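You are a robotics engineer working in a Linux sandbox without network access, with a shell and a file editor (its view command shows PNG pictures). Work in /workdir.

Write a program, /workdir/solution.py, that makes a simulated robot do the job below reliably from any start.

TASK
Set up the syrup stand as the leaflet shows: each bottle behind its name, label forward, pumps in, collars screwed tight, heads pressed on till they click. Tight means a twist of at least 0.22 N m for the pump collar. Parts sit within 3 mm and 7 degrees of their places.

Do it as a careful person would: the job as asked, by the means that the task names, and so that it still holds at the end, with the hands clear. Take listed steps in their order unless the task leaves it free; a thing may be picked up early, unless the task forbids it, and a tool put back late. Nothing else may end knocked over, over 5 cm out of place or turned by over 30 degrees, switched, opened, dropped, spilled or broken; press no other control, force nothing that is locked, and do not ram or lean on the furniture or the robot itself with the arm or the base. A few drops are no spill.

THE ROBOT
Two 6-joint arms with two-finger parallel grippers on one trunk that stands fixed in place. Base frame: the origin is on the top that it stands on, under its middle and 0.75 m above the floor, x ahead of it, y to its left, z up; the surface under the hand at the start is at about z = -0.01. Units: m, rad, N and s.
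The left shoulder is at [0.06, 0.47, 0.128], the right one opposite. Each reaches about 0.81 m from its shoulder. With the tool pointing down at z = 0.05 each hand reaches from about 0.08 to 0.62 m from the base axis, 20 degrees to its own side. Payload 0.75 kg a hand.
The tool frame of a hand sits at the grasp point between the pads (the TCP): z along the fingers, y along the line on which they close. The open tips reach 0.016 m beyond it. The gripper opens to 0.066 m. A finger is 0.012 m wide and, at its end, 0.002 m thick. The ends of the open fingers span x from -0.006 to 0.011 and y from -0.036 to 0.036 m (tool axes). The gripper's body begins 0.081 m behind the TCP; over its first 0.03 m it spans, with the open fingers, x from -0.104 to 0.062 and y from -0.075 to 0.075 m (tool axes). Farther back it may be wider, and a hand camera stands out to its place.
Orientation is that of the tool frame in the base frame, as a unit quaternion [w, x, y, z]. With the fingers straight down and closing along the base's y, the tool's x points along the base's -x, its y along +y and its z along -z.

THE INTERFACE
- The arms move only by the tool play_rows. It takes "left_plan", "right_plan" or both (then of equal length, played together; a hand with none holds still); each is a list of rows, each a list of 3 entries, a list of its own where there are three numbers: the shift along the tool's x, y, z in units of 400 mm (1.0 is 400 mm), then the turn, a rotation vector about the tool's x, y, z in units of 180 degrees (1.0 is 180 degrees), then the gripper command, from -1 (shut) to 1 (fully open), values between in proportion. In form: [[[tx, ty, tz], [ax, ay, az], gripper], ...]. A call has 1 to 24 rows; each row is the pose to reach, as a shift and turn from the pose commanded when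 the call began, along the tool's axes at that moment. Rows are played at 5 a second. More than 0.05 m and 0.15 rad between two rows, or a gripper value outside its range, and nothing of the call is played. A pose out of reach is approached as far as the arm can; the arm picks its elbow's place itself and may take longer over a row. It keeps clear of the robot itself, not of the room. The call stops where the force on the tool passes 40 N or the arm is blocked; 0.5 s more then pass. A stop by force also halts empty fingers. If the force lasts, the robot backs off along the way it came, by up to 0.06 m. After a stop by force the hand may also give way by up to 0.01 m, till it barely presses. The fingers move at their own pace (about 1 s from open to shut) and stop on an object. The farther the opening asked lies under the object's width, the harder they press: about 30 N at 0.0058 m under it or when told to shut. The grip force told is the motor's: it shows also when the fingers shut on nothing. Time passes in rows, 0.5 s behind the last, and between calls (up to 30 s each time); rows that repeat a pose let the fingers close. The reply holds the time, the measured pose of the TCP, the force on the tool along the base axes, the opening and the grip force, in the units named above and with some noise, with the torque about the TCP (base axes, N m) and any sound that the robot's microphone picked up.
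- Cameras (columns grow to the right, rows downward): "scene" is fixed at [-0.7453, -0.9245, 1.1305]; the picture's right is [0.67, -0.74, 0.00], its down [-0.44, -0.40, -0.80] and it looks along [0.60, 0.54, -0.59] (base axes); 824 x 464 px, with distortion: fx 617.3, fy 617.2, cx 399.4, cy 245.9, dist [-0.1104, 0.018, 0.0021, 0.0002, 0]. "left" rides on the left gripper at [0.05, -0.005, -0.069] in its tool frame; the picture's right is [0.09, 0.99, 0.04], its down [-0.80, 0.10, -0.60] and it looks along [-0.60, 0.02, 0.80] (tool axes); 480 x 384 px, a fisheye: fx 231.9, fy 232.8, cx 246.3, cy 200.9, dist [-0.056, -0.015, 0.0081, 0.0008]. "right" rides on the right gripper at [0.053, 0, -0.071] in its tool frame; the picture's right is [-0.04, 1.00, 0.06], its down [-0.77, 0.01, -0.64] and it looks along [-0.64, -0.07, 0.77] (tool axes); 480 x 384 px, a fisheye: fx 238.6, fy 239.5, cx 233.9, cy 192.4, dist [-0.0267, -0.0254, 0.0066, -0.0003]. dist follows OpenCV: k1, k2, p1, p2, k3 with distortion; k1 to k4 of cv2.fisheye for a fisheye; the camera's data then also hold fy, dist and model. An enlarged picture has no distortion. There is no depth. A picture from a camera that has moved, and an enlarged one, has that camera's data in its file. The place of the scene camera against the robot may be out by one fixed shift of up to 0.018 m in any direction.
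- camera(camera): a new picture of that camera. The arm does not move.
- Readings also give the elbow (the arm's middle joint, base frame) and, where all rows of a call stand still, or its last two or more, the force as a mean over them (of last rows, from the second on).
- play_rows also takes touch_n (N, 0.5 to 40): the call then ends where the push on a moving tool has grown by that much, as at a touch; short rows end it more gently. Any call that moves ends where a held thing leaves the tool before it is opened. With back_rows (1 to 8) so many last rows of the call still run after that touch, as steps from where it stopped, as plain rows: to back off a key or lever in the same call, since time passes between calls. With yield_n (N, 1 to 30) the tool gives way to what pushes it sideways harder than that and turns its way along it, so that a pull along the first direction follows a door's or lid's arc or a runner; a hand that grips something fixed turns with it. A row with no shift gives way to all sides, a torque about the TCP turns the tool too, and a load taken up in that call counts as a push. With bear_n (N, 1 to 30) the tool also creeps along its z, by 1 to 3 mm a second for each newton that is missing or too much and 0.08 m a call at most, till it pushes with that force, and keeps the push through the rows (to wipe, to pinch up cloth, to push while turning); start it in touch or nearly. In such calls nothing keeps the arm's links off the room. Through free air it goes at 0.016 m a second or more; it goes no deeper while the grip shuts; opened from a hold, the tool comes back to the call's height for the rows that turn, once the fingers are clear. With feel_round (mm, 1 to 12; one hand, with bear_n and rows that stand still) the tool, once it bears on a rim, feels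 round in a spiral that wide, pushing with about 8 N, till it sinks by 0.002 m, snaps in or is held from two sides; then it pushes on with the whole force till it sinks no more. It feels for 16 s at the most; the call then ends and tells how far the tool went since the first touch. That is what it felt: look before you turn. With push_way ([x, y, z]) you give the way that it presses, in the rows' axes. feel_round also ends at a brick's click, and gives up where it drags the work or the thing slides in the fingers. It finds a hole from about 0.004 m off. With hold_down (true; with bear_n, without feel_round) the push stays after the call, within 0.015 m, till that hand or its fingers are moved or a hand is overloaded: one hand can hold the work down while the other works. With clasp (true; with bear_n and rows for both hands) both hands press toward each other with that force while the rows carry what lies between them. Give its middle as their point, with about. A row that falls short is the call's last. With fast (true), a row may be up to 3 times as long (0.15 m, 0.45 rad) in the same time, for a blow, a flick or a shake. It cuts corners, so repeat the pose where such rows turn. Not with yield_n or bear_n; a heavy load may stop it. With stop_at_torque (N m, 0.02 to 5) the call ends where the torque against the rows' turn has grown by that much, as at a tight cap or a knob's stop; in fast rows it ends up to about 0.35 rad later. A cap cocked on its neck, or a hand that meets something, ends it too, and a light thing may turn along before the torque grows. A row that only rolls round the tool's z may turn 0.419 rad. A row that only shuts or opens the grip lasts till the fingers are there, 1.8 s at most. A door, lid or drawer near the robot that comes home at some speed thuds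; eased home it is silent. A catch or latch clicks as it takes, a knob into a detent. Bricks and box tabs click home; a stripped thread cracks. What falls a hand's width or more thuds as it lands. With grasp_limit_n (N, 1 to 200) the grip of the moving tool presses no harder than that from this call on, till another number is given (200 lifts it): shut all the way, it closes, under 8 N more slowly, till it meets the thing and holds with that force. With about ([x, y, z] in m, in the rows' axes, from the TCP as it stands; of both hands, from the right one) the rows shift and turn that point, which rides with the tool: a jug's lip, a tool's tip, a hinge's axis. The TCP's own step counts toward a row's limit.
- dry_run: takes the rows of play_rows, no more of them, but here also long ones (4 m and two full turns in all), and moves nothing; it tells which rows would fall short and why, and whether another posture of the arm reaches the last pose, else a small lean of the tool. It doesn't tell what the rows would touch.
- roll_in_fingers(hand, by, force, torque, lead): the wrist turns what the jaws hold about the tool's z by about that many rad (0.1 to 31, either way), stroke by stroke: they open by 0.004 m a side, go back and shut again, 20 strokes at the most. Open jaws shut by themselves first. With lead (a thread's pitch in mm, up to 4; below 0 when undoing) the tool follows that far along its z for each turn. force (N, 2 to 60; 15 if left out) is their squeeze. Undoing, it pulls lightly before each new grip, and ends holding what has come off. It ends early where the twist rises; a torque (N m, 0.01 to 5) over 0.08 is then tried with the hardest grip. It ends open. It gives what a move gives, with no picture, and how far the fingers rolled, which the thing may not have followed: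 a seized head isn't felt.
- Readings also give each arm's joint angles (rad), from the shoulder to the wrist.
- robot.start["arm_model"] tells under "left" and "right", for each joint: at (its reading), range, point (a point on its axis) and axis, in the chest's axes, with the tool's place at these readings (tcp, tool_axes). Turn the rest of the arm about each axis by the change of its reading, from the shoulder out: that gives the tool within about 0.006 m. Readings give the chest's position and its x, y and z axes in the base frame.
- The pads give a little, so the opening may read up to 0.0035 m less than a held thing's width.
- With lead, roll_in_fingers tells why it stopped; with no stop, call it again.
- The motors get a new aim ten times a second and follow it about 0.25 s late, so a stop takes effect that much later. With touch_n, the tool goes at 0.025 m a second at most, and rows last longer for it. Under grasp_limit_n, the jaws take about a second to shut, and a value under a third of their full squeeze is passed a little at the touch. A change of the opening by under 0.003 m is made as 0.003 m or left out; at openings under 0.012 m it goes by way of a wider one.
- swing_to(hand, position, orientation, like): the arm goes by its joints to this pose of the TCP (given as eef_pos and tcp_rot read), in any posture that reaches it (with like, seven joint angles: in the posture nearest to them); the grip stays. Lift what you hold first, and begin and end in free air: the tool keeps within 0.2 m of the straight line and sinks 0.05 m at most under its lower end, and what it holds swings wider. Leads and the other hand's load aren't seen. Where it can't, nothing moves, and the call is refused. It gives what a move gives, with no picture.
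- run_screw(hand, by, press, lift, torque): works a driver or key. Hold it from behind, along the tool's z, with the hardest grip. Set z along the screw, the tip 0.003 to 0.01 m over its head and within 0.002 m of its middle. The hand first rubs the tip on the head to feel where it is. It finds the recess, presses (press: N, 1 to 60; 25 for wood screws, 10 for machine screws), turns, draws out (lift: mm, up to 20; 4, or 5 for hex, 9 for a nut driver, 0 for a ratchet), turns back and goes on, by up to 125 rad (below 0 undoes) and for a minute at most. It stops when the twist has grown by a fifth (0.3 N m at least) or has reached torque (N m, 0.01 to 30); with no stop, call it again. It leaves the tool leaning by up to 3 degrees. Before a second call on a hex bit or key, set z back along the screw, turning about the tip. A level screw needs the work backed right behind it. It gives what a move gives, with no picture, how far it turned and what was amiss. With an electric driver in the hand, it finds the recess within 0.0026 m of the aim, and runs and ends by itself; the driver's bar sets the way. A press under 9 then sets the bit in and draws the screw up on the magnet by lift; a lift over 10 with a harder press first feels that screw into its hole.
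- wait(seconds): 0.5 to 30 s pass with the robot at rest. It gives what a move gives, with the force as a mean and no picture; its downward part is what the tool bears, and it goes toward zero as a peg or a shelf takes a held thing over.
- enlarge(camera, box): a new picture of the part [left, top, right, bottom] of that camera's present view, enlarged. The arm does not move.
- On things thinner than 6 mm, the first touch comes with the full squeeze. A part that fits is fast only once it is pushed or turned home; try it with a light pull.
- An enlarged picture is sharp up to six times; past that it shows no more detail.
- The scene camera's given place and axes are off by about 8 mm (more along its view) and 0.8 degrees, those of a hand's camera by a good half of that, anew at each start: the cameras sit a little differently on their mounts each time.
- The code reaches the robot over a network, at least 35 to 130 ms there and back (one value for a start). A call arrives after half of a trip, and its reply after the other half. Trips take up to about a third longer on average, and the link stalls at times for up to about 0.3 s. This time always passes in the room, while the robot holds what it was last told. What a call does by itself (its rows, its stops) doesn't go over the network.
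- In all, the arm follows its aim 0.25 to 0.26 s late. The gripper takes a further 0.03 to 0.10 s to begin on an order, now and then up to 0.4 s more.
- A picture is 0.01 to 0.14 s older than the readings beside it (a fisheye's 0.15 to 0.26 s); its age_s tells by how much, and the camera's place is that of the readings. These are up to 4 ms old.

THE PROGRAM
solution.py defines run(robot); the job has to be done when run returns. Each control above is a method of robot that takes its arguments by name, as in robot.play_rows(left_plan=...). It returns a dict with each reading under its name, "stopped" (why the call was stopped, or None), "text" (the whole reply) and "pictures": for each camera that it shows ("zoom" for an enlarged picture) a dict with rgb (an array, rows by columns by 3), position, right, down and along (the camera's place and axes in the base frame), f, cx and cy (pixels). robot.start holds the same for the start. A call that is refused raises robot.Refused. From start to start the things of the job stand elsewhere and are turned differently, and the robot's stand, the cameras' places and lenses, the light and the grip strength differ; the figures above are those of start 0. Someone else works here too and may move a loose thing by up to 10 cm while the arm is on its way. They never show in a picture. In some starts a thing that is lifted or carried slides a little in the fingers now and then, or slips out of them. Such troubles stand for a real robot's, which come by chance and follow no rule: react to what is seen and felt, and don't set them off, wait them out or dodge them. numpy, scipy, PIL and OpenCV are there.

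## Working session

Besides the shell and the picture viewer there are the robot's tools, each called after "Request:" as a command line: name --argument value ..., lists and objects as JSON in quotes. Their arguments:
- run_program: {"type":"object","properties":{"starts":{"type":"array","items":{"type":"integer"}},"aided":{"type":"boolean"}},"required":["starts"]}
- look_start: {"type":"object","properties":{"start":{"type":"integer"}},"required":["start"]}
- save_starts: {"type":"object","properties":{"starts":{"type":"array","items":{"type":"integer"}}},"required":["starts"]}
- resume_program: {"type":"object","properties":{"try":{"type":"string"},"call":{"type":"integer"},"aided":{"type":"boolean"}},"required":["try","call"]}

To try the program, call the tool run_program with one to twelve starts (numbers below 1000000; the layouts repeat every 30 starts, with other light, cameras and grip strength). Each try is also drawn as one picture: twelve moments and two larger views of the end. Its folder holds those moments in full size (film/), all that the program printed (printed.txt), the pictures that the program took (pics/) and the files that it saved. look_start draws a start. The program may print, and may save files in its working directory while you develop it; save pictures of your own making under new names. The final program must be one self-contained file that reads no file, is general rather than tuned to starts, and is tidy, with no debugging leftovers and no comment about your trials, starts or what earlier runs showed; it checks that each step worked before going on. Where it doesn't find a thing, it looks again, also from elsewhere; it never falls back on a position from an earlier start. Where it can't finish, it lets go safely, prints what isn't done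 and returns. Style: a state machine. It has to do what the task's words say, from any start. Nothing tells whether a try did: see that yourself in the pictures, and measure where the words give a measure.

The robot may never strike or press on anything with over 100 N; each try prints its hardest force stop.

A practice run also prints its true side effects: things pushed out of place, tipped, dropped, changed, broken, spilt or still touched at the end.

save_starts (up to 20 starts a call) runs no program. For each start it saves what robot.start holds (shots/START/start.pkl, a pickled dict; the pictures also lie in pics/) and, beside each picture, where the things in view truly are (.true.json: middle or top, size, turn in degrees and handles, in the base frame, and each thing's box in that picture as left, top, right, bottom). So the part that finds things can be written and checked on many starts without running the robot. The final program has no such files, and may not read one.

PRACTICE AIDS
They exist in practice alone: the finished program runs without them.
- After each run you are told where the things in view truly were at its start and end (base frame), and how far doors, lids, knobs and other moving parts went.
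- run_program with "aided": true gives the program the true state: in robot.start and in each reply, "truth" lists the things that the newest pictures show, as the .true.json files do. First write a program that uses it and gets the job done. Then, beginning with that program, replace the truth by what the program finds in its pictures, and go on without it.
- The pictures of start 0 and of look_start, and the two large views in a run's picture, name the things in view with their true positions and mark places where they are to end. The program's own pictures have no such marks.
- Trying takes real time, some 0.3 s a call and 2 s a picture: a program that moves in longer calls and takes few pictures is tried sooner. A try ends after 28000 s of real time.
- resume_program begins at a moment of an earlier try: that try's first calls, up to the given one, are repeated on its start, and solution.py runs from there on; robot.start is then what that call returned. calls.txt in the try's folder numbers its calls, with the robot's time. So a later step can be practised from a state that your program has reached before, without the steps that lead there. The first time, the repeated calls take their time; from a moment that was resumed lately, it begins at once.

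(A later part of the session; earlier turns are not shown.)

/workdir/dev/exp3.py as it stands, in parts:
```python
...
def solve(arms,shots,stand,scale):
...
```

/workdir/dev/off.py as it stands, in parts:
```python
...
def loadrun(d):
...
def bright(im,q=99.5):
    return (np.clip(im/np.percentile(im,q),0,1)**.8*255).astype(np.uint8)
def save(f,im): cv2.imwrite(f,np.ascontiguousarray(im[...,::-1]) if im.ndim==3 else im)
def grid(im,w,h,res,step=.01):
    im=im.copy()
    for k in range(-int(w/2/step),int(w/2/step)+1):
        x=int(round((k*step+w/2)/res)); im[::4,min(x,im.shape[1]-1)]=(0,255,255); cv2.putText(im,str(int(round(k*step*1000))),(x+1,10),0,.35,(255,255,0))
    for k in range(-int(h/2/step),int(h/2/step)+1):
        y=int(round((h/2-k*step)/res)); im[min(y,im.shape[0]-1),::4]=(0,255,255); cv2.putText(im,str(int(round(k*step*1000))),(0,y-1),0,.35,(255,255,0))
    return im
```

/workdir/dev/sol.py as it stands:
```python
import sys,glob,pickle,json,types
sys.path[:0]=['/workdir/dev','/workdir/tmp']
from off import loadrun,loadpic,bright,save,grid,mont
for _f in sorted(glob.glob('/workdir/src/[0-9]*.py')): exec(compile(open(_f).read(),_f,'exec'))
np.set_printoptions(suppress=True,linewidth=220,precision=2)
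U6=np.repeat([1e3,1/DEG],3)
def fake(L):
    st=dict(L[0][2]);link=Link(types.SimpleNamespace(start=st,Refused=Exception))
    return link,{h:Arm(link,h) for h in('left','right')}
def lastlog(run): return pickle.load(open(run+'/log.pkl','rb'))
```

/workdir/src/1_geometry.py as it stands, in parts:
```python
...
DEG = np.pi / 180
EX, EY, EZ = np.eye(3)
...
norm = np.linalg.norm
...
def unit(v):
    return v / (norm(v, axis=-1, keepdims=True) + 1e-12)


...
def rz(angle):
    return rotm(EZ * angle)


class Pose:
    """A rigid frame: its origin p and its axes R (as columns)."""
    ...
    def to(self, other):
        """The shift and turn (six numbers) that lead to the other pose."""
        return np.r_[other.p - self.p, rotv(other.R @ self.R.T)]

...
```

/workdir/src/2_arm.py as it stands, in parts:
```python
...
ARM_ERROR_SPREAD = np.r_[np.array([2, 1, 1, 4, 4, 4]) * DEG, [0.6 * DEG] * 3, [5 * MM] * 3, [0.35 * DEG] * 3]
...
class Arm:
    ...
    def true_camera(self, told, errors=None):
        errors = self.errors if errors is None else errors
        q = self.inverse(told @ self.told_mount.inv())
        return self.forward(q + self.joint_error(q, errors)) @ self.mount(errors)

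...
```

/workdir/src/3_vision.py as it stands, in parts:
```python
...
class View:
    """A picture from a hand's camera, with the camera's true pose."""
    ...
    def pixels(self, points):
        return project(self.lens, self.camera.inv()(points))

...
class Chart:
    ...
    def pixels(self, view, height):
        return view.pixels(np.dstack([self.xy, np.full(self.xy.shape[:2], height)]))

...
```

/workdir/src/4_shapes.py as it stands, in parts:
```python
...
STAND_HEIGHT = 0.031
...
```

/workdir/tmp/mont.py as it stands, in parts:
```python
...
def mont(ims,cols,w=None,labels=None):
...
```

View /workdir/start0/pics/000_scene.png

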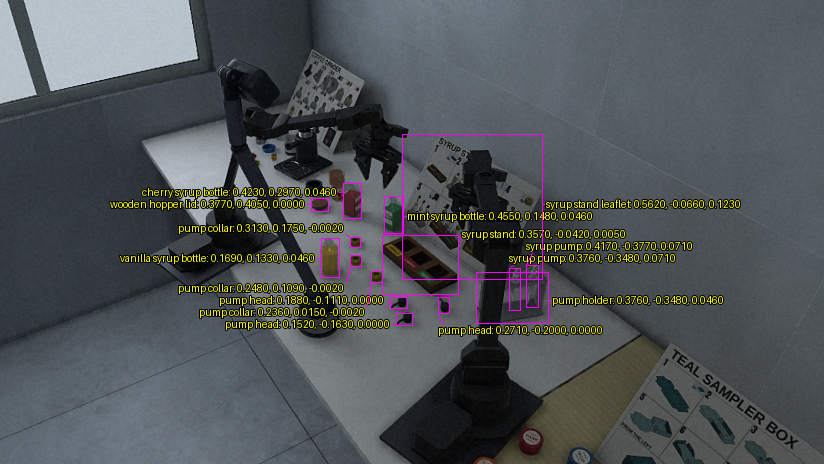

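```bash
cd /workdir && cat dev/study5.py; cat runs/010_start20/out.txt | head -90; ls runs/008_start16/pics | tr '\n' ' ' | head -c 3000
```

```text
from sol import *
for run in sys.argv[1:]:
    L=lastlog(run);link,A=fake(L);c=pickle.load(open(run+'/calib.pkl','rb'))
    t=[t for _,_,r in L for t in r.get('truth') or [] if t['name']=='syrup stand'][0];print(run,t['centre'],t['size'],t['yaw'],t['foot_top_z'],c['stand'][0]*1e3,c['scale'])
    for h in A:
        a=A[h];S=[(a.inverse(Pose(tp,tR)@a.told_mount.inv()),Pose(sp,sR),W) for n,tp,tR,sp,sR,W in c['shots'] if n==h]
        Q=np.array([s[0] for s in S]);sg=np.tanh(np.diff(Q,axis=0,prepend=Q[:1])/.02);Qm=Q.mean(0);L0=list(a.lengths)
        groups=dict(off=6,mount=6,stand=4,k=1,grav=3,tilt=2,gain=6,back=6,len=2,f=1,g5=2,sin=12)
        sp=dict(off=.05,mount=[.005]*3+[.006]*3,stand=.02,k=.03,grav=.02,tilt=.01,gain=.02,back=.01,len=.003,f=.01,g5=.02,sin=.01)
        for use in(['grav'],['grav','tilt'],['grav','gain'],['grav','back'],['grav','len'],['grav','f'],['grav','g5'],['grav','g5','tilt','len','f','back','gain']):
            names=['off','mount','stand','k']+use;idx=np.cumsum([0]+[groups[n] for n in names]);SP=np.concatenate([np.ones(groups[n])*sp[n] for n in names])
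            def res(x,raw=False):
                g={n:np.zeros(m) for n,m in groups.items()};g.update({n:x[idx[i]:idx[i+1]] for i,n in enumerate(names)})
                st=Pose(np.r_[t['centre'][:2],t['foot_top_z'][1]]+g['stand'][:3],rotm([*g['tilt'],0])@rz(t['yaw']*DEG+g['stand'][3]));o=[]
                a.lengths=[0,L0[1]+g['len'][0],L0[2]+g['len'][1],0,0,L0[5]];M=a.told_mount.moved(g['mount'][:3],g['mount'][3:])
                for i,(q,seen,W) in enumerate(S):
                    if i==0: continue
                    dq=a.joint_error(q,np.r_[g['off'],g['grav']])+g['gain']*(q-Qm)+g['back']*sg[i]
                    if 'g5' in use:
                        T,_,ax=a.chain(q);dq[3]+=g['g5'][0]*np.cross(T.R[:,2],-EZ)@ax[3];dq[5]+=g['g5'][1]*np.cross(-T.R[:,0],-EZ)@ax[5]
                    e=(a.forward(q+dq)@M@Pose(seen.p*(1+g['k'][0])*[1,1,1+g['f'][0]],seen.R)).to(st);o.append(e if raw else W@e)
                return np.array(o) if raw else np.r_[np.ravel(o),x/SP]
            s=least_squares(res,np.zeros(idx[-1]),x_scale=.01,max_nfev=4);x=s.x;g={n:x[idx[i]:idx[i+1]] for i,n in enumerate(names)}
            print(' ',h[0],round(s.cost),res(x,True).std(0)*U6,'st',(g['stand'][:3]*1e3).round(1),'k%.3f'%(1+g['k'][0]),'mz%.1f'%(g['mount'][2]*1e3),*[f'{n}{(g[n]*1e3).round(1)}' for n in use])
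[4] ('vanilla', 'cherry', 'mint') 1.0 295 [242.81 -36.91  30.81]
[7] left 1.0 295 [ 4.57  0.7   2.79  0.51 -2.51  1.01] got [ 1.13 -2.11  1.86 -0.29 -0.05  0.05]
[10] left 0.93 288 [ 1.24 -2.34  1.76 -0.75 -1.33  0.18] got [-1.3   0.45 -0.39  0.07  0.32 -0.13]
[13] left 1.0 311 [-0.23  1.28  0.32 -0.11 -0.15 -0.03] got [-0.54  0.2   5.82 -0.57 -0.34 -0.47]
[16] left 0.99 309 [-0.36  0.98 -0.3  -0.27 -0.07  0.03] got [-0.18 -0.31  2.09  0.   -0.12  0.2 ]
[19] left 0.99 292 [ 0.08 -0.11 -0.   -0.17 -0.14 -0.18] got [ 0.33 -1.81 -0.28 -0.14  0.11 -0.06]
[22] left 1.0 295 [-0.01  1.35 -1.47  0.05  0.09 -0.02] got [ 1.26 -0.79 -4.31  0.08  0.08 -0.13]
[25] left 1.0 295 [-0.05  0.55  0.2   0.13 -0.11  0.02] got [-2.62  3.15 -4.92  1.27  0.48  0.59]
[28] left 0.99 292 [ 0.03  0.17 -0.19  0.07 -0.04  0.01] got [-0.65 -2.15  4.5  -0.64  0.12 -0.38]
[31] left 1.0 294 [-0.15  0.85  0.45  0.17  0.03 -0.05] got [-2.04  0.5  -2.46  0.39  0.2  -0.18]
[34] left 1.0 295 [ 0.32  0.21  0.02  0.01  0.07 -0.  ] got [ 0.81 -0.13 -1.71  0.24 -0.06 -0.18]
[37] left 0.99 292 [ 0.25  0.5   0.18  0.03  0.05 -0.  ] got [ 2.31 -0.44 -0.38  0.15 -0.08  0.59]
[40] left 1.0 295 [0.76 0.17 0.54 0.07 0.17 0.12] got [ 2.93 -1.85  2.34 -1.35 -0.1   0.34]
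[43] left 1.0 295 [-0.17  0.06  0.16  0.09  0.2   0.01] got [-2.53  1.55 -1.34  0.34  0.29 -0.6 ]
[46] left 1.0 295 [0.16 0.17 0.28 0.06 0.11 0.07] got [ 0.41 -0.68 -0.23 -0.25  0.15  0.19]
[49] left 1.0 295 [-0.16  0.17  0.18  0.17  0.07 -0.02] got [-5.42  0.76  2.58  0.41 -0.13 -0.61]
[52] left 1.0 295 [-0.09 -0.19  0.19  0.08 -0.13 -0.03] got [-0.62  0.76  0.48 -0.28 -0.22 -0.23]
[55] left 1.0 295 [0.09 0.22 0.12 0.11 0.08 0.04] got [ 0.53  0.28  0.6  -0.32  0.2  -0.  ]
[58] left 1.0 295 [0.06 0.38 0.34 0.16 0.01 0.  ] got [ 0.35 -2.85 -1.73  0.7   0.18 -0.17]
[61] left 1.0 295 [0.16 0.53 0.   0.09 0.01 0.02] got [ 2.28 -1.65  0.33 -0.25  0.44 -0.51]
[64] left 1.0 295 [ 0.01 -0.25  0.28  0.02 -0.01 -0.03] got [ 4.18  1.71  2.26 -0.97 -0.16  1.2 ]
[67] left 1.0 294 [0.3  0.53 0.54 0.02 0.   0.05] got [-2.61 -2.04 -4.34  0.55  0.69 -0.97]
[70] left 1.0 295 [ 0.3   0.31  0.22  0.02 -0.01  0.01] got [ 2.12 -2.6   2.78 -0.75 -0.26  0.15]
[73] left 0.97 302 [-0.1   0.42 -0.24 -0.18 -0.41 -0.02] got [-0.13  3.04  6.1  -0.38 -0.51  0.52]
[76] left 0.87 257 [ 0.23  0.04  0.06  0.06 -0.02  0.01] got [-4.37 -3.05  1.99 -0.29  0.19 -1.51]
[79] left 0.93 309 [ 0.08 -0.14 -0.09 -0.04 -0.11 -0.04] got [ 2.98 -2.4  -0.15 -0.28  0.2   0.69]
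[82] left 1.0 295 [ 0.11  0.29  0.23  0.04 -0.    0.03] got [ 0.3  -2.49 -5.27  0.4   0.05 -0.64]
[85] left 1.0 295 [-0.2  -0.07  0.25  0.05 -0.21 -0.03] got [ 1.    4.06  1.45  0.78 -0.49  1.37]
[88] left 0.98 290 [-0.2   0.17  0.21 -0.06 -0.19 -0.04] got [ 0.22  1.53  0.08 -0.26  0.25  0.21]
[91] left 0.99 291 [-0.04  0.35  0.2   0.08 -0.06 -0.05] got [-0.97 -1.72  3.86 -0.29 -0.1  -0.28]
[94] left 0.99 292 [ 0.17 -0.02  0.08  0.04 -0.23 -0.02] got [ 1.75  1.91  1.87 -0.5  -0.54  0.01]
[97] left 1.0 295 [-0.16  0.35  0.33  0.08  0.01 -0.01] got [ 0.56 -1.84 -5.    0.64  0.45 -0.15]
[100] left 0.97 286 [-0.14 -0.26  0.04 -0.02 -0.14 -0.04] got [ 0.5  -1.47  0.73  0.35 -0.01 -0.11]
[104] ('vanilla', 'cherry', 'mint') 0.9932203389830508 293 [234.89 -19.36  22.12]
[108] right 0.53 156 [-20.14   7.04   2.14   0.54   4.47  -1.08] got [-0.87  1.61  3.17  0.45 -0.19  0.61]
[111] right 0.97 287 [16.56  8.05 10.53  1.78 -1.47 -1.85] got [ 0.46  0.97 -2.23  0.06  0.43  0.29]
[114] right 0.88 294 [ 4.62 13.08 14.36  1.23 -0.74  0.51] got [ 1.73  0.39 -1.47 -0.   -0.25 -0.34]
[117] right 1.0 310 [ 2.71 19.52 14.4   3.11 -1.73  0.26] got [ 0.71 -2.82  0.22 -0.45 -0.08 -0.44]
[120] right 0.95 294 [ 0.27  1.09  0.92  0.49 -0.56  0.  ] got [-0.4   0.52  8.95  1.29 -0.49 -0.1 ]
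[123] right 0.89 296 [ 0.41  0.17  1.2  -0.02 -0.12 -0.12] got [ 1.83  2.4  -3.97 -0.63  0.2  -0.01]
[126] right 0.86 287 [ 0.63 -0.05  0.24  0.18  0.19  0.05] got [-0.4   3.19 -0.94  0.3   0.38  0.73]
[129] right 1.0 295 [ 0.21  0.04 -0.14  0.18 -0.12  0.03] got [ 0.1  -2.66  2.12 -0.28 -0.39 -0.09]
[132] right 0.91 268 [ 0.53  0.17  1.04  0.02 -0.16 -0.08] got [ 0.44 -3.19  3.66  0.54  0.2  -0.64]
[135] right 0.99 293 [ 0.09  0.35  0.72  0.1  -0.11 -0.18] got [ 2.57  2.02  0.06 -0.39 -0.52 -0.31]
[138] right 1.0 295 [-0.15  0.71  0.05  0.14 -0.07 -0.04] got [-0.17 -1.74  0.45  0.12  0.1   0.1 ]
[141] right 1.0 295 [ 0.44  0.35 -0.53  0.37  0.07  0.07] got [-1.5   0.4   2.11  0.5   0.34  0.52]
[144] right 0.99 291 [ 0.51  0.41  0.45 -0.01  0.22 -0.01] got [ 1.43  1.22 -4.2  -0.36 -0.1  -0.42]
[147] right 0.98 290 [ 0.57 -0.3   0.38  0.04  0.29  0.06] got [-2.89  1.01 -0.69  0.12 -0.28  0.95]
[150] right 0.99 291 [ 0.75  0.45 -1.07  0.37  0.24  0.04] got [-1.12 -0.79  1.65  0.28  0.55  0.42]
[153] right 0.77 258 [ 0.6   0.07  0.45  0.32  0.29 -0.01] got [ 0.65  1.09  1.98  0.27 -1.02  0.09]
[156] right 0.98 290 [ 0.17 -0.13  0.02  0.1   0.17 -0.01] got [ 1.13  2.18  1.26  0.2  -0.08 -0.06]
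[159] right 0.98 290 [ 0.55 -0.63 -0.58 -0.03  0.22 -0.09] got [ 0.58 -0.59 -3.27 -0.59  0.27 -0.31]
[162] right 1.0 295 [-0.02  0.35 -0.47  0.1   0.01  0.04] got [ 2.41 -2.7  -0.93  0.07 -0.05 -0.39]
[165] right 0.98 288 [ 0.88 -0.25  0.48 -0.02  0.07 -0.11] got [ 1.18  0.72 -2.29 -0.27  0.06 -0.36]
[168] right 0.98 289 [-0.49  0.61  0.3   0.06  0.14 -0.02] got [-0.08  1.82  2.15  0.4  -0.16 -0.46]
[171] right 0.92 270 [ 0.   -0.06  0.13  0.14 -0.05  0.05] got [-3.4  -0.69  3.22  1.05 -0.48  1.29]
[174] right 0.99 291 [ 0.18  0.37 -0.04  0.09  0.06  0.  ] got [ 1.31 -0.01  1.5   0.56 -0.01 -0.61]
[177] right 0.98 290 [ 0.04  0.78  0.49  0.04  0.06 -0.05] got [ 1.31  1.83 -1.19 -0.33 -0.2  -0.62]
[180] right 0.98 290 [ 0.77 -0.51 -0.42 -0.03  0.07 -0.09] got [-2.95  1.95  2.03  0.24 -0.13  1.23]
[183] right 0.94 292 [-0.17  0.12 -0.11  0.17 -0.1   0.03] got [-0.36 -0.03  2.66 -0.11 -0.41 -0.21]
[186] right 0.91 284 [-0.08 -0.02 -0.32  0.35 -0.25  0.08] got [ 0.08 -0.56  1.46  0.26 -0.04 -0.22]
[189] right 0.95 296 [ 0.05  0.3  -0.43  0.21 -0.06  0.04] got [ 1.04 -2.    6.38  0.68 -0.22 -0.25]
[192] right 0.97 303 [ 0.01 -0.28  0.12  0.4  -0.36  0.11] got [-1.01 -1.31 -1.3  -0.09 -0.01  0.18]
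[195] right 0.97 285 [ 0.08 -0.15  0.19  0.18  0.3  -0.04] got [ 0.91  3.23 -1.92  0.35  0.52  0.42]
[198] right 1.0 295 [-0.44  0.05 -0.13  0.27  0.16  0.01] got [ 0.83 -0.1   2.16 -0.12  0.09  0.15]
[201] right 0.99 292 [ 0.28  0.16 -0.09  0.07  0.01 -0.01] got [ 2.19  0.93  2.23  0.83 -0.32 -0.18]
[203] [245.84 -35.62  24.15] -96.65273271520698 1.0305992287849912 675.0515803339421 [0.16 0.18 0.15 0.33 0.84 0.32 0.79 3.14 0.16 0.46 6.1  0.67 2.76 0.75 0.13 0.3  0.35 0.21 0.22 6.08]
[203] [-0.31 -0.05 -0.43  0.3   0.58 -3.43 -0.1   0.25  0.1 ] [ 3.29 -3.82 -2.25] [-0.5  -0.45 -0.01]
[203] [ 0.39  0.24  0.37 -2.29  1.69 -1.92 -0.23 -0.46  0.16] [-2.74  2.34 -5.29] [-0.29 -0.15 -0.02]
000_left.json 000_left.png 000_right.json 000_right.png 000_scene.json 000_scene.png 005_left.json 005_left.png 009_zoom.json 009_zoom.png 012_zoom.json 012_zoom.png 016_zoom.json 016_zoom.png 020_zoom.json 020_zoom.png 023_zoom.json 023_zoom.png 027_zoom.json 027_zoom.png 031_zoom.json 031_zoom.png 034_zoom.json 034_zoom.png 038_zoom.json 038_zoom.png 041_zoom.json 041_zoom.png 045_zoom.json 045_zoom.png 048_zoom.json 048_zoom.png 054_right.json 054_right.png 059_zoom.json 059_zoom.png 063_zoom.json 063_zoom.png 067_zoom.json 067_zoom.png 071_zoom.json 071_zoom.png 075_zoom.json 075_zoom.png 078_zoom.json 078_zoom.png 082_zoom.json 082_zoom.png 085_zoom.json 085_zoom.png 089_zoom.json 089_zoom.png 092_zoom.json 092_zoom.png 096_zoom.json 096_zoom.png 099_zoom.json 099_zoom.png 112_zoom.json 112_zoom.png 113_zoom.json 113_zoom.png 124_zoom.json 124_zoom.png 125_zoom.json 125_zoom.png 131_zoom.json 131_zoom.png 132_zoom.json 132_zoom.png 143_zoom.json 143_zoom.png 144_zoom.json 144_zoom.png 158_zoom.json 158_zoom.png 159_zoom.json 159_zoom.png 160_zoom.json 160_zoom.png 163_zoom.json 163_zoom.png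 164_zoom.json 164_zoom.png 165_zoom.json 165_zoom.png 171_zoom.json 171_zoom.png 172_zoom.json 172_zoom.png 173_zoom.json 173_zoom.png 176_zoom.json 176_zoom.png 177_zoom.json 177_zoom.png 178_zoom.json 178_zoom.png 193_zoom.json 193_zoom.png 204_zoom.json 204_zoom.png 215_zoom.json 215_zoom.png 219_zoom.json 219_zoom.png 231_zoom.json 231_zoom.png 242_zoom.json 242_zoom.png 244_zoom.json 244_zoom.png 245_left.json 245_left.png 247_zoom.json 247_zoom.png 248_left.json 248_left.png 
```

```bash
cd /workdir && cat > tmp/m1.py <<'E'
import sys; sys.path.insert(0,'dev')
from sol import *
L,P=loadrun('runs/008_start16')
ims=[bright(p['rgb']) for p in P if 90<p['n']<160]
save('tmp/a.png',mont(ims,5,380,[p['n'] for p in P if 90<p['n']<160]))
ims=[bright(p['rgb']) for p in P if 160<p['n']]
save('tmp/b.png',mont(ims,4,470,[p['n'] for p in P if 160<p['n']]))
E
python3 tmp/m1.py
```

```text
(no output)
```

View /workdir/tmp/a.png

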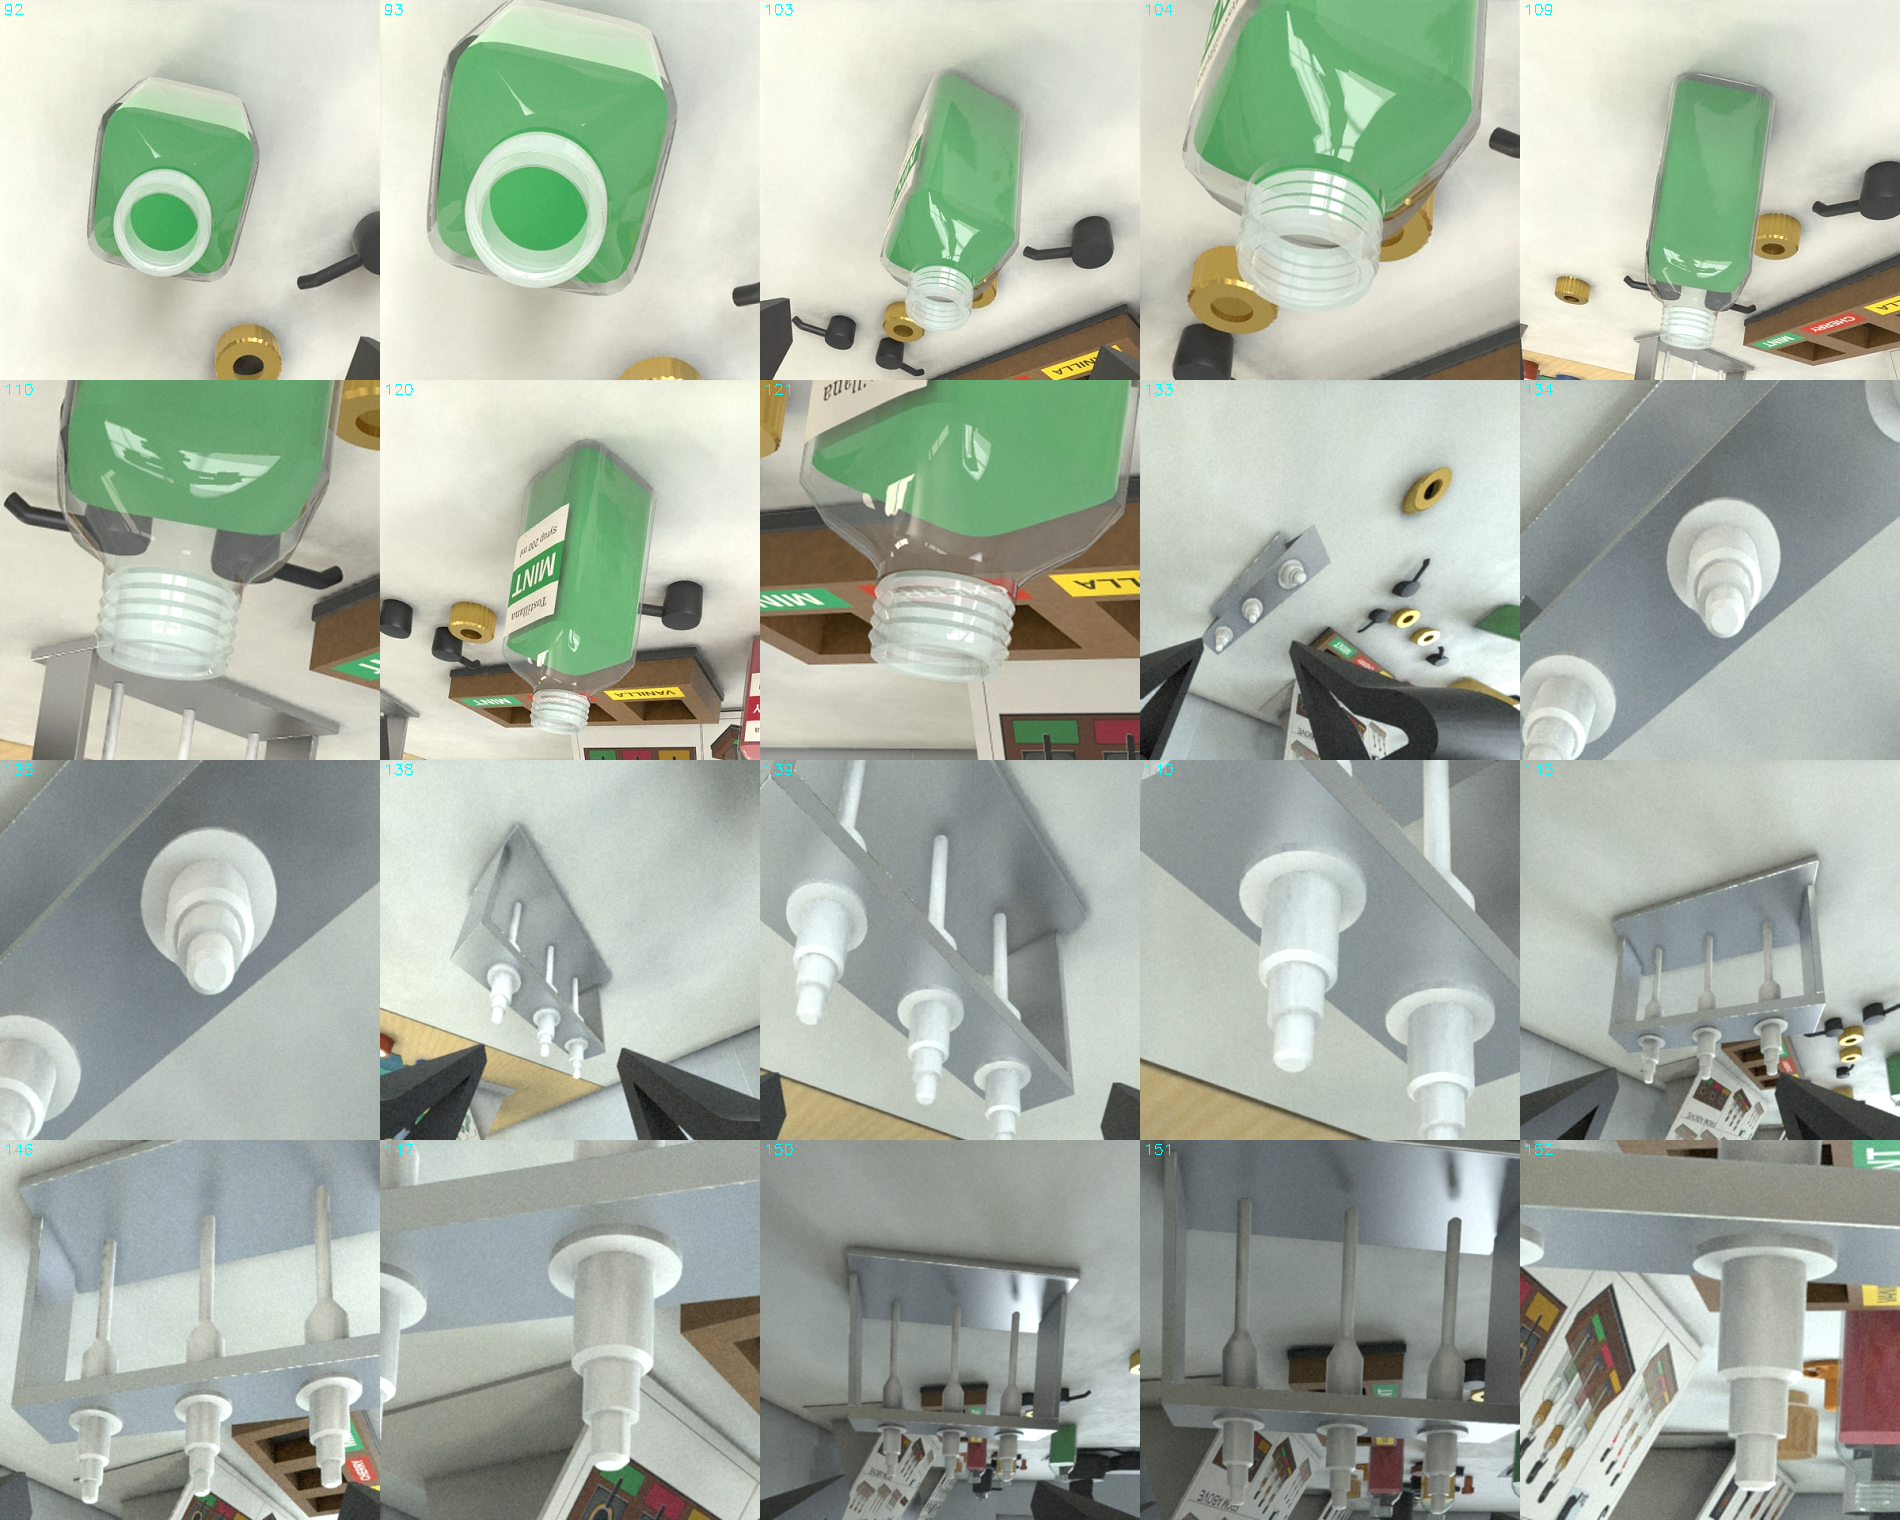

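View /workdir/tmp/b.png

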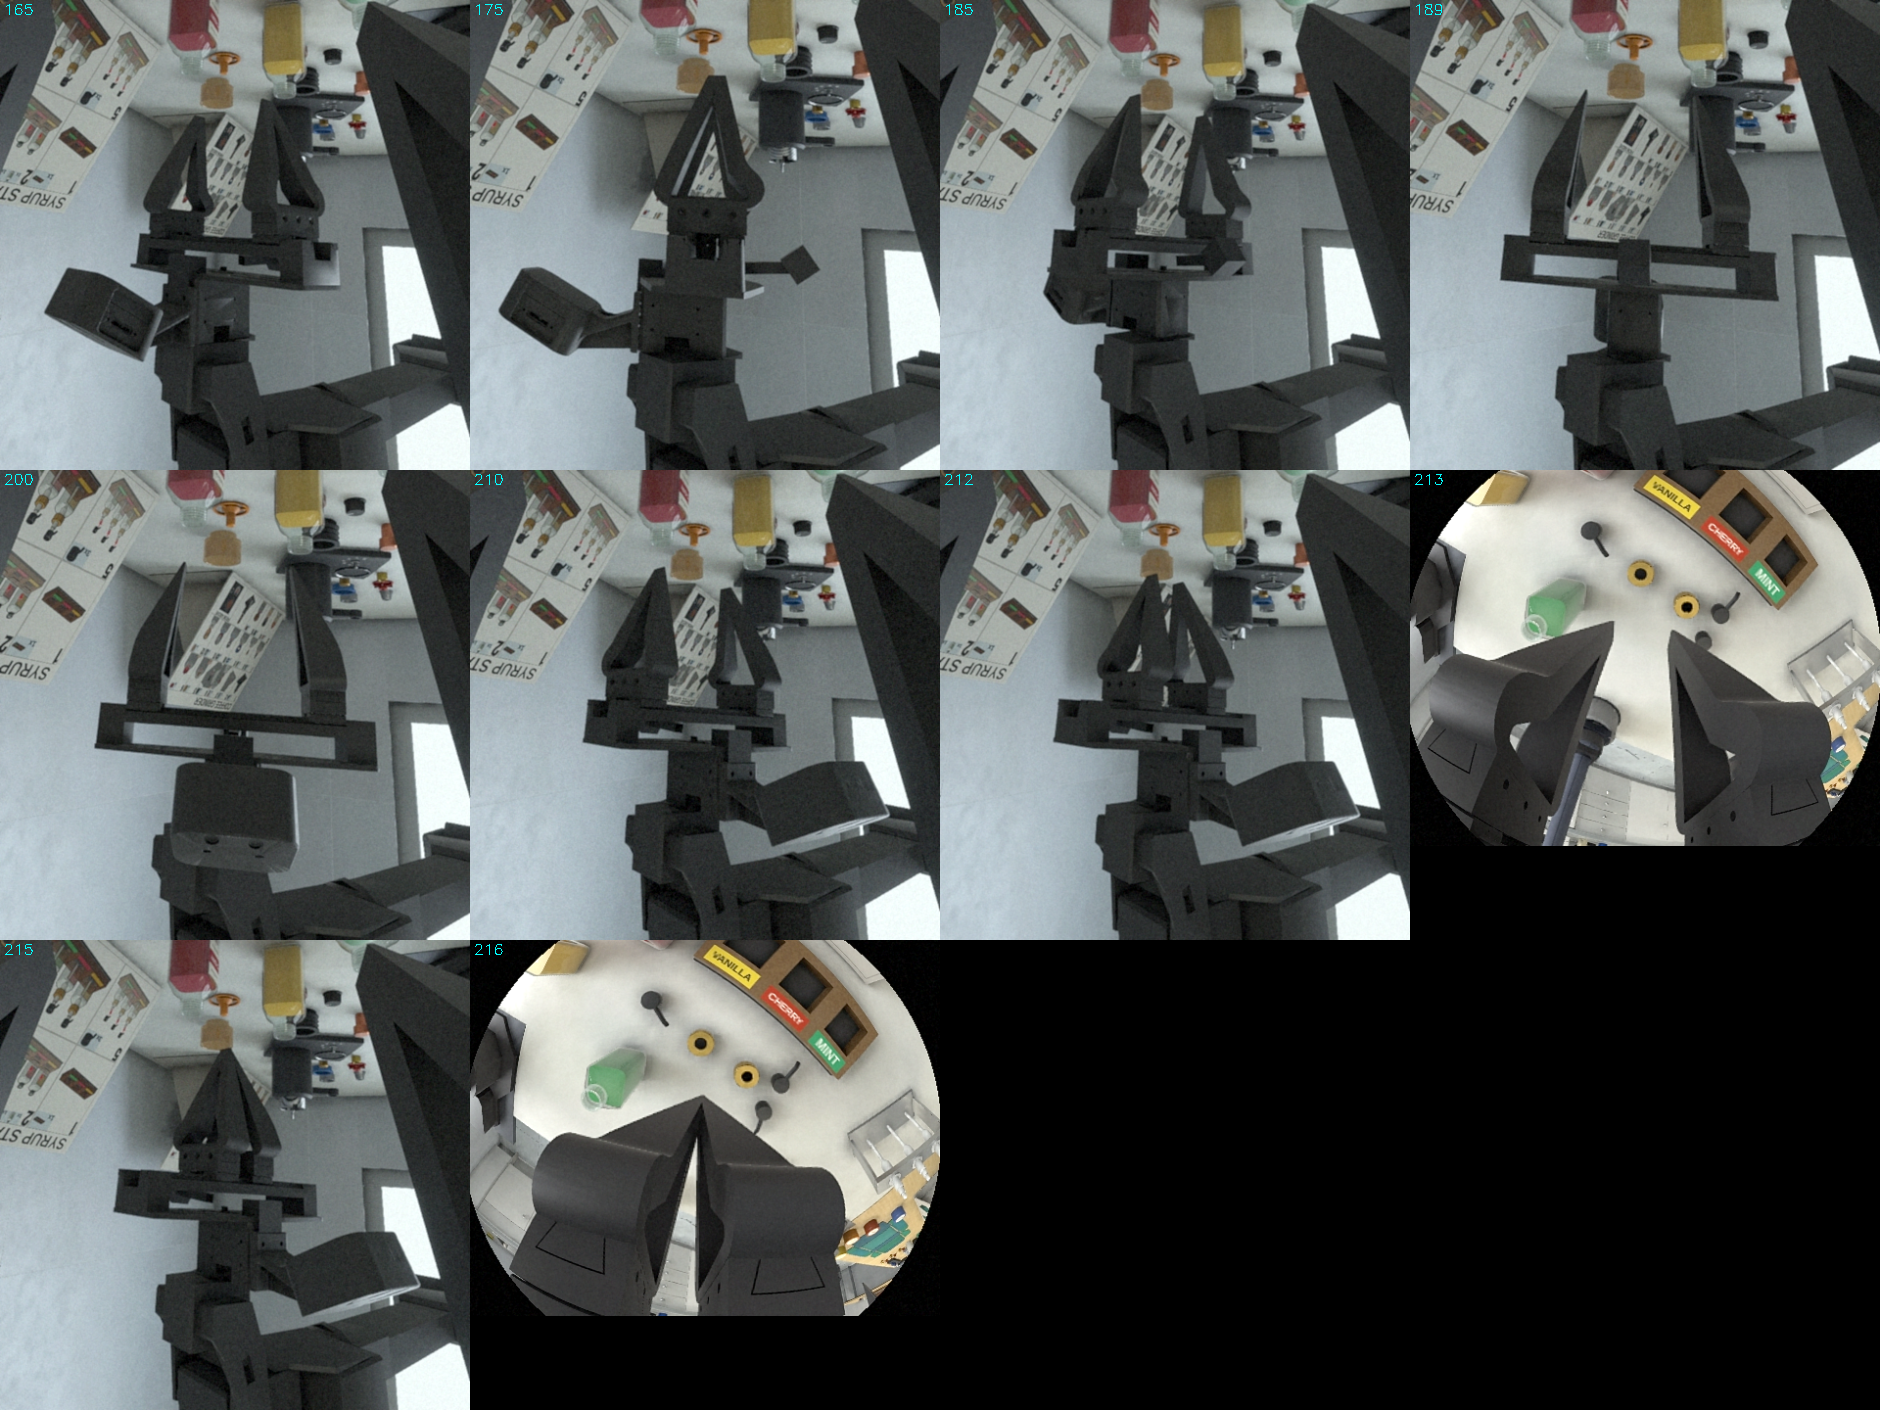

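```bash
cd /workdir && cat >> dev/sol.py <<'E'
def mkview(link,A,p):
    link.readings=p['read']; return View(A[p['cam']],p)
def rectv(v,O,ex,ey,w,h,res,g=.01):
    a=np.arange(-w/2,w/2+1e-9,res);b=np.arange(h/2,-h/2-1e-9,-res)
    X=np.array(O)+a[None,:,None]*ex+b[:,None,None]*ey
    uv=v.pixels(X).astype(np.float32)
    im=bright(cv2.remap(v.rgb,uv[...,0],uv[...,1],cv2.INTER_CUBIC))
    return grid(im,w,h,res,g) if g else im
def sidev(v,O,w,h,res,g=.01):
    d=np.array(O)-v.camera.p; ex=unit(np.cross(d,EZ)); return rectv(v,O,ex,EZ,w,h,res,g)
E
cat > tmp/m2.py <<'E'
import sys; sys.path.insert(0,'dev')
from sol import *
run='runs/008_start16'
L,P=loadrun(run);link,A=fake(L);c=pickle.load(open(run+'/calib.pkl','rb'))
T={}
for _,_,r in L:
    for t in r.get('truth') or []: T[(t['name'],tuple(t['centre']))]=t
for t in T.values():
    if 'pump' in t['name'] or 'syrup' in t['name']: print({k:v for k,v in t.items() if k not in('box',)})
n=15;arms=list(A.values())
S=[(A[nm],Pose(tp,tR),Pose(sp,sR),W) for nm,tp,tR,sp,sR,W in c['shots']]
def res(x,S,raw=False):
    st=Pose(x[:3],rz(x[3]));E={a:x[5+i*n:5+(i+1)*n] for i,a in enumerate(arms)}
    o=[E[a]/ARM_ERROR_SPREAD for a in arms]+[[(x[4]-1)/.03,(x[2]-STAND_HEIGHT*x[4]+.005)/.006]];r=[]
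    for arm,told,seen,W in S:
        e=(arm.true_camera(told,E[arm])@Pose(seen.p*x[4],seen.R)).to(st);r.append(np.r_[e*U6,norm(W@e)]);o.append(W@e)
    return np.array(r) if raw else np.concatenate(o)
x=np.concatenate([c['stand'][0],[Pose(R=c['stand'][1]).yaw,c['scale']],c['errors']['left'],c['errors']['right']])
s=least_squares(res,x,args=(S,),x_scale=.01,loss='cauchy',f_scale=2,max_nfev=20);print(s.cost,s.x[:5]*[1e3,1e3,1e3,1/DEG,1000]);print(res(s.x,S,True))
E
python3 tmp/m2.py
```

```text
{'name': 'vanilla syrup bottle', 'centre': [0.303, 0.315, 0.058], 'size': [0.05, 0.05, 0.117], 'yaw': 87.0, 'tilt': 0, 'foot_top_z': [-0.001, 0.117]}
{'name': 'syrup pump', 'centre': [0.343, -0.26, 0.084], 'size': [0.026, 0.026, 0.146], 'yaw': -66.0, 'tilt': 0, 'foot_top_z': [0.011, 0.157]}
{'name': 'cherry syrup bottle', 'centre': [0.385, 0.211, 0.058], 'size': [0.05, 0.05, 0.117], 'yaw': -93.0, 'tilt': 0, 'foot_top_z': [-0.001, 0.117]}
{'name': 'syrup pump', 'centre': [0.394, -0.275, 0.084], 'size': [0.026, 0.026, 0.146], 'yaw': 157.0, 'tilt': 0, 'foot_top_z': [0.011, 0.157]}
{'name': 'mint syrup bottle', 'centre': [0.199, 0.146, 0.058], 'size': [0.05, 0.05, 0.117], 'yaw': -70.0, 'tilt': 0, 'foot_top_z': [-0.001, 0.117]}
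{'name': 'syrup pump', 'centre': [0.445, -0.291, 0.084], 'size': [0.026, 0.026, 0.146], 'yaw': 65.0, 'tilt': 0, 'foot_top_z': [0.011, 0.157]}
{'name': 'pump collar', 'centre': [0.187, -0.148, 0.007], 'size': [0.035, 0.035, 0.016], 'yaw': 57.0, 'tilt': 0, 'foot_top_z': [-0.001, 0.016]}
{'name': 'pump head', 'centre': [0.317, -0.042, 0.01], 'size': [0.025, 0.054, 0.021], 'yaw': 89.0, 'tilt': 0, 'foot_top_z': [-0.001, 0.02]}
{'name': 'pump collar', 'centre': [0.282, 0.077, 0.007], 'size': [0.035, 0.035, 0.016], 'yaw': -80.0, 'tilt': 0, 'foot_top_z': [-0.001, 0.016]}
{'name': 'pump head', 'centre': [0.243, -0.058, 0.01], 'size': [0.025, 0.054, 0.021], 'yaw': -65.0, 'tilt': 0, 'foot_top_z': [-0.001, 0.02]}
{'name': 'pump collar', 'centre': [0.282, 0.003, 0.007], 'size': [0.035, 0.035, 0.016], 'yaw': -102.0, 'tilt': 0, 'foot_top_z': [-0.001, 0.016]}
{'name': 'pump head', 'centre': [0.29, 0.149, 0.01], 'size': [0.025, 0.054, 0.021], 'yaw': -28.0, 'tilt': 0, 'foot_top_z': [-0.001, 0.02]}
{'name': 'pump holder', 'centre': [0.394, -0.275, 0.057], 'size': [0.177, 0.069, 0.115], 'yaw': -17.0, 'tilt': 0, 'foot_top_z': [-0.001, 0.115]}
{'name': 'syrup stand', 'centre': [0.417, 0.025, 0.015], 'size': [0.246, 0.102, 0.031], 'yaw': -91.0, 'tilt': 0, 'foot_top_z': [-0.001, 0.03]}
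{'name': 'syrup stand leaflet', 'centre': [0.607, 0.166, 0.132], 'size': [0.42, 0.193, 0.265], 'yaw': -89.0, 'tilt': 0, 'foot_top_z': [-0.001, 0.265]}
181.04582982067583 [ 411.84   23.73   33.6   -91.26 1010.28]
[[-0.06  1.28 -0.19 -0.15 -0.33  0.01  6.51]
 [-0.04  0.18  0.7  -0.27 -0.14 -0.1   5.88]
 [-0.67  0.3  -0.58 -0.36  0.12  0.06  5.52]
 [-0.27 -0.86  0.76 -0.08 -0.09 -0.29  7.86]
 [ 0.02 -0.29 -0.44 -0.17  0.16 -0.18  4.66]
 [ 0.23 -0.17 -0.69 -0.45  0.22 -0.07  7.2 ]
 [ 0.35 -0.02 -0.58 -0.2   0.09 -0.11  3.66]
 [ 0.27 -0.39 -0.26  0.02  0.06 -0.1   3.17]
 [ 0.04 -1.19  0.33 -0.1   0.2  -0.23  8.31]
 [ 0.07  0.17 -0.23 -0.19  0.12 -0.05  3.36]
 [ 0.23  0.28  0.02 -0.15  0.3   0.01  2.75]
 [-0.58  0.07 -0.36 -0.21 -0.07  0.02  4.04]
 [ 0.15 -0.11  0.16 -0.2  -0.01  0.04  4.53]
 [ 0.17 -0.    0.12  0.33 -0.74  0.18  5.18]
 [ 0.29 15.32 -0.    0.43  0.64  0.05 69.19]
 [ 0.15 -0.63 -0.08  0.13 -0.04 -0.    3.53]
 [ 0.11 -0.39 -0.31  0.18  0.11 -0.    3.43]
 [ 0.14  0.16  0.14  0.05 -0.09  0.03  1.79]
 [ 0.63  0.17  0.27  0.15  0.09  0.06  4.96]
 [ 1.09 -1.06  0.67  0.14  0.04 -0.01  8.  ]
 [-0.21  0.64 -0.3   0.05  0.05  0.18  4.41]
 [ 0.04  0.24 -0.26 -0.01 -0.08  0.18  3.51]
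 [-0.01 -0.02 -0.64  0.37  0.12  0.02  4.12]
 [ 0.24  0.05 -0.4   0.18  0.16  0.03  3.66]
 [ 0.   -0.9  -0.11  0.12 -0.17 -0.01  5.34]
 [-0.2  -0.09  0.09  0.03 -0.08  0.01  1.62]]
```

```bash
cd /workdir && cat >> tmp/m2.py <<'E'
S=[s_ for i,s_ in enumerate(S) if i!=14]
s=least_squares(res,s.x,args=(S,),x_scale=.01,max_nfev=20);print(s.cost,s.x[:5]*[1e3,1e3,1e3,1/DEG,1000])
for i,a in enumerate(arms): a.errors=s.x[5+i*n:5+(i+1)*n];print(a.errors[:9]/DEG,a.errors[9:12]*1e3,a.errors[12:]/DEG)
c['errors']={a.name:a.errors for a in arms};pickle.dump(c,open(run+'/calib2.pkl','wb'))
print([ (i,l[0],len(list(l[1].values())[0])) for i,l in enumerate(L[1:16],1)])
E
python3 tmp/m2.py | tail -4
cat > tmp/m3.py <<'E'
import sys; sys.path.insert(0,'dev')
from sol import *
run='runs/008_start16'
L,P=loadrun(run);link,A=fake(L);c=pickle.load(open(run+'/calib2.pkl','rb'))
for h in A: A[h].errors=c['errors'][h]
V={p['n']:mkview(link,A,p) for p in P if p['n']>90}
def tri(obs):
    M=np.zeros((3,3));b=np.zeros(3);rs=[]
    for n,u,v_ in obs:
        v=V[n];d=unit(v.camera.R@[(u-v.lens['cx'])/v.lens['f'],(v_-v.lens['cy'])/v.lens['f'],1]);Q=np.eye(3)-np.outer(d,d);M+=Q;b+=Q@v.camera.p;rs.append((Q,v.camera.p))
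    x=np.linalg.solve(M,b);print(x*1e3,[round(norm(Q@(x-p))*1e3,1) for Q,p in rs]);return x
s=480/380
if __name__=='__main__':
    top=tri([(135,210*s,(973-760)*s),(140,(1294-1140)*s,(1060-760)*s),(147,(612-380)*s,(1462-1140)*s),(152,(1757-1520)*s,(1486-1140)*s)])
    O=top-[0,0,.07]
    ims=[sidev(V[151],O,.06,.16,.0002),sidev(V[146],O,.06,.16,.0002),sidev(V[152],top-[0,0,.02],.04,.064,.00008,.005),sidev(V[147],top-[0,0,.02],.04,.064,.00008,.005)]
    save('tmp/a.png',np.hstack([i[:800] for i in ims]))
    for n in(151,146,152,147): d=top-V[n].camera.p;print(n,norm(d),np.arctan2(-d[2],norm(d[:2]))/DEG)
E
python3 tmp/m3.py
```

```text
289.8989090714585 [ 411.79   23.78   33.99  -91.17 1010.84]
[ 1.7  -0.97  0.1  -5.31  1.36 -1.94  0.49  0.14 -0.49] [-3.63  4.82 -8.83] [ 0.31  0.25 -0.04]
[-0.95 -1.04  0.57  2.87  1.64 -0.54  0.34 -0.27 -0.22] [ 2.27 -0.67 -5.94] [-0.04 -0.33 -0.  ]
[(1, 'play_rows', 12), (2, 'play_rows', 11), (3, 'play_rows', 13), (4, 'camera', 4), (5, 'play_rows', 16), (6, 'play_rows', 2), (7, 'enlarge', 4), (8, 'play_rows', 9), (9, 'play_rows', 2), (10, 'enlarge', 4), (11, 'play_rows', 20), (12, 'play_rows', 2), (13, 'enlarge', 4), (14, 'play_rows', 14), (15, 'play_rows', 2)]
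[ 386.58 -273.9   160.64] [np.float64(0.9), np.float64(0.8), np.float64(0.9), np.float64(0.7)]
151 0.26114002216148785 6.1116346866422795
146 0.20964102969654969 21.32707495796875
152 0.26114002216148785 6.1116346866422795
147 0.20964102969654969 21.32707495796875
```

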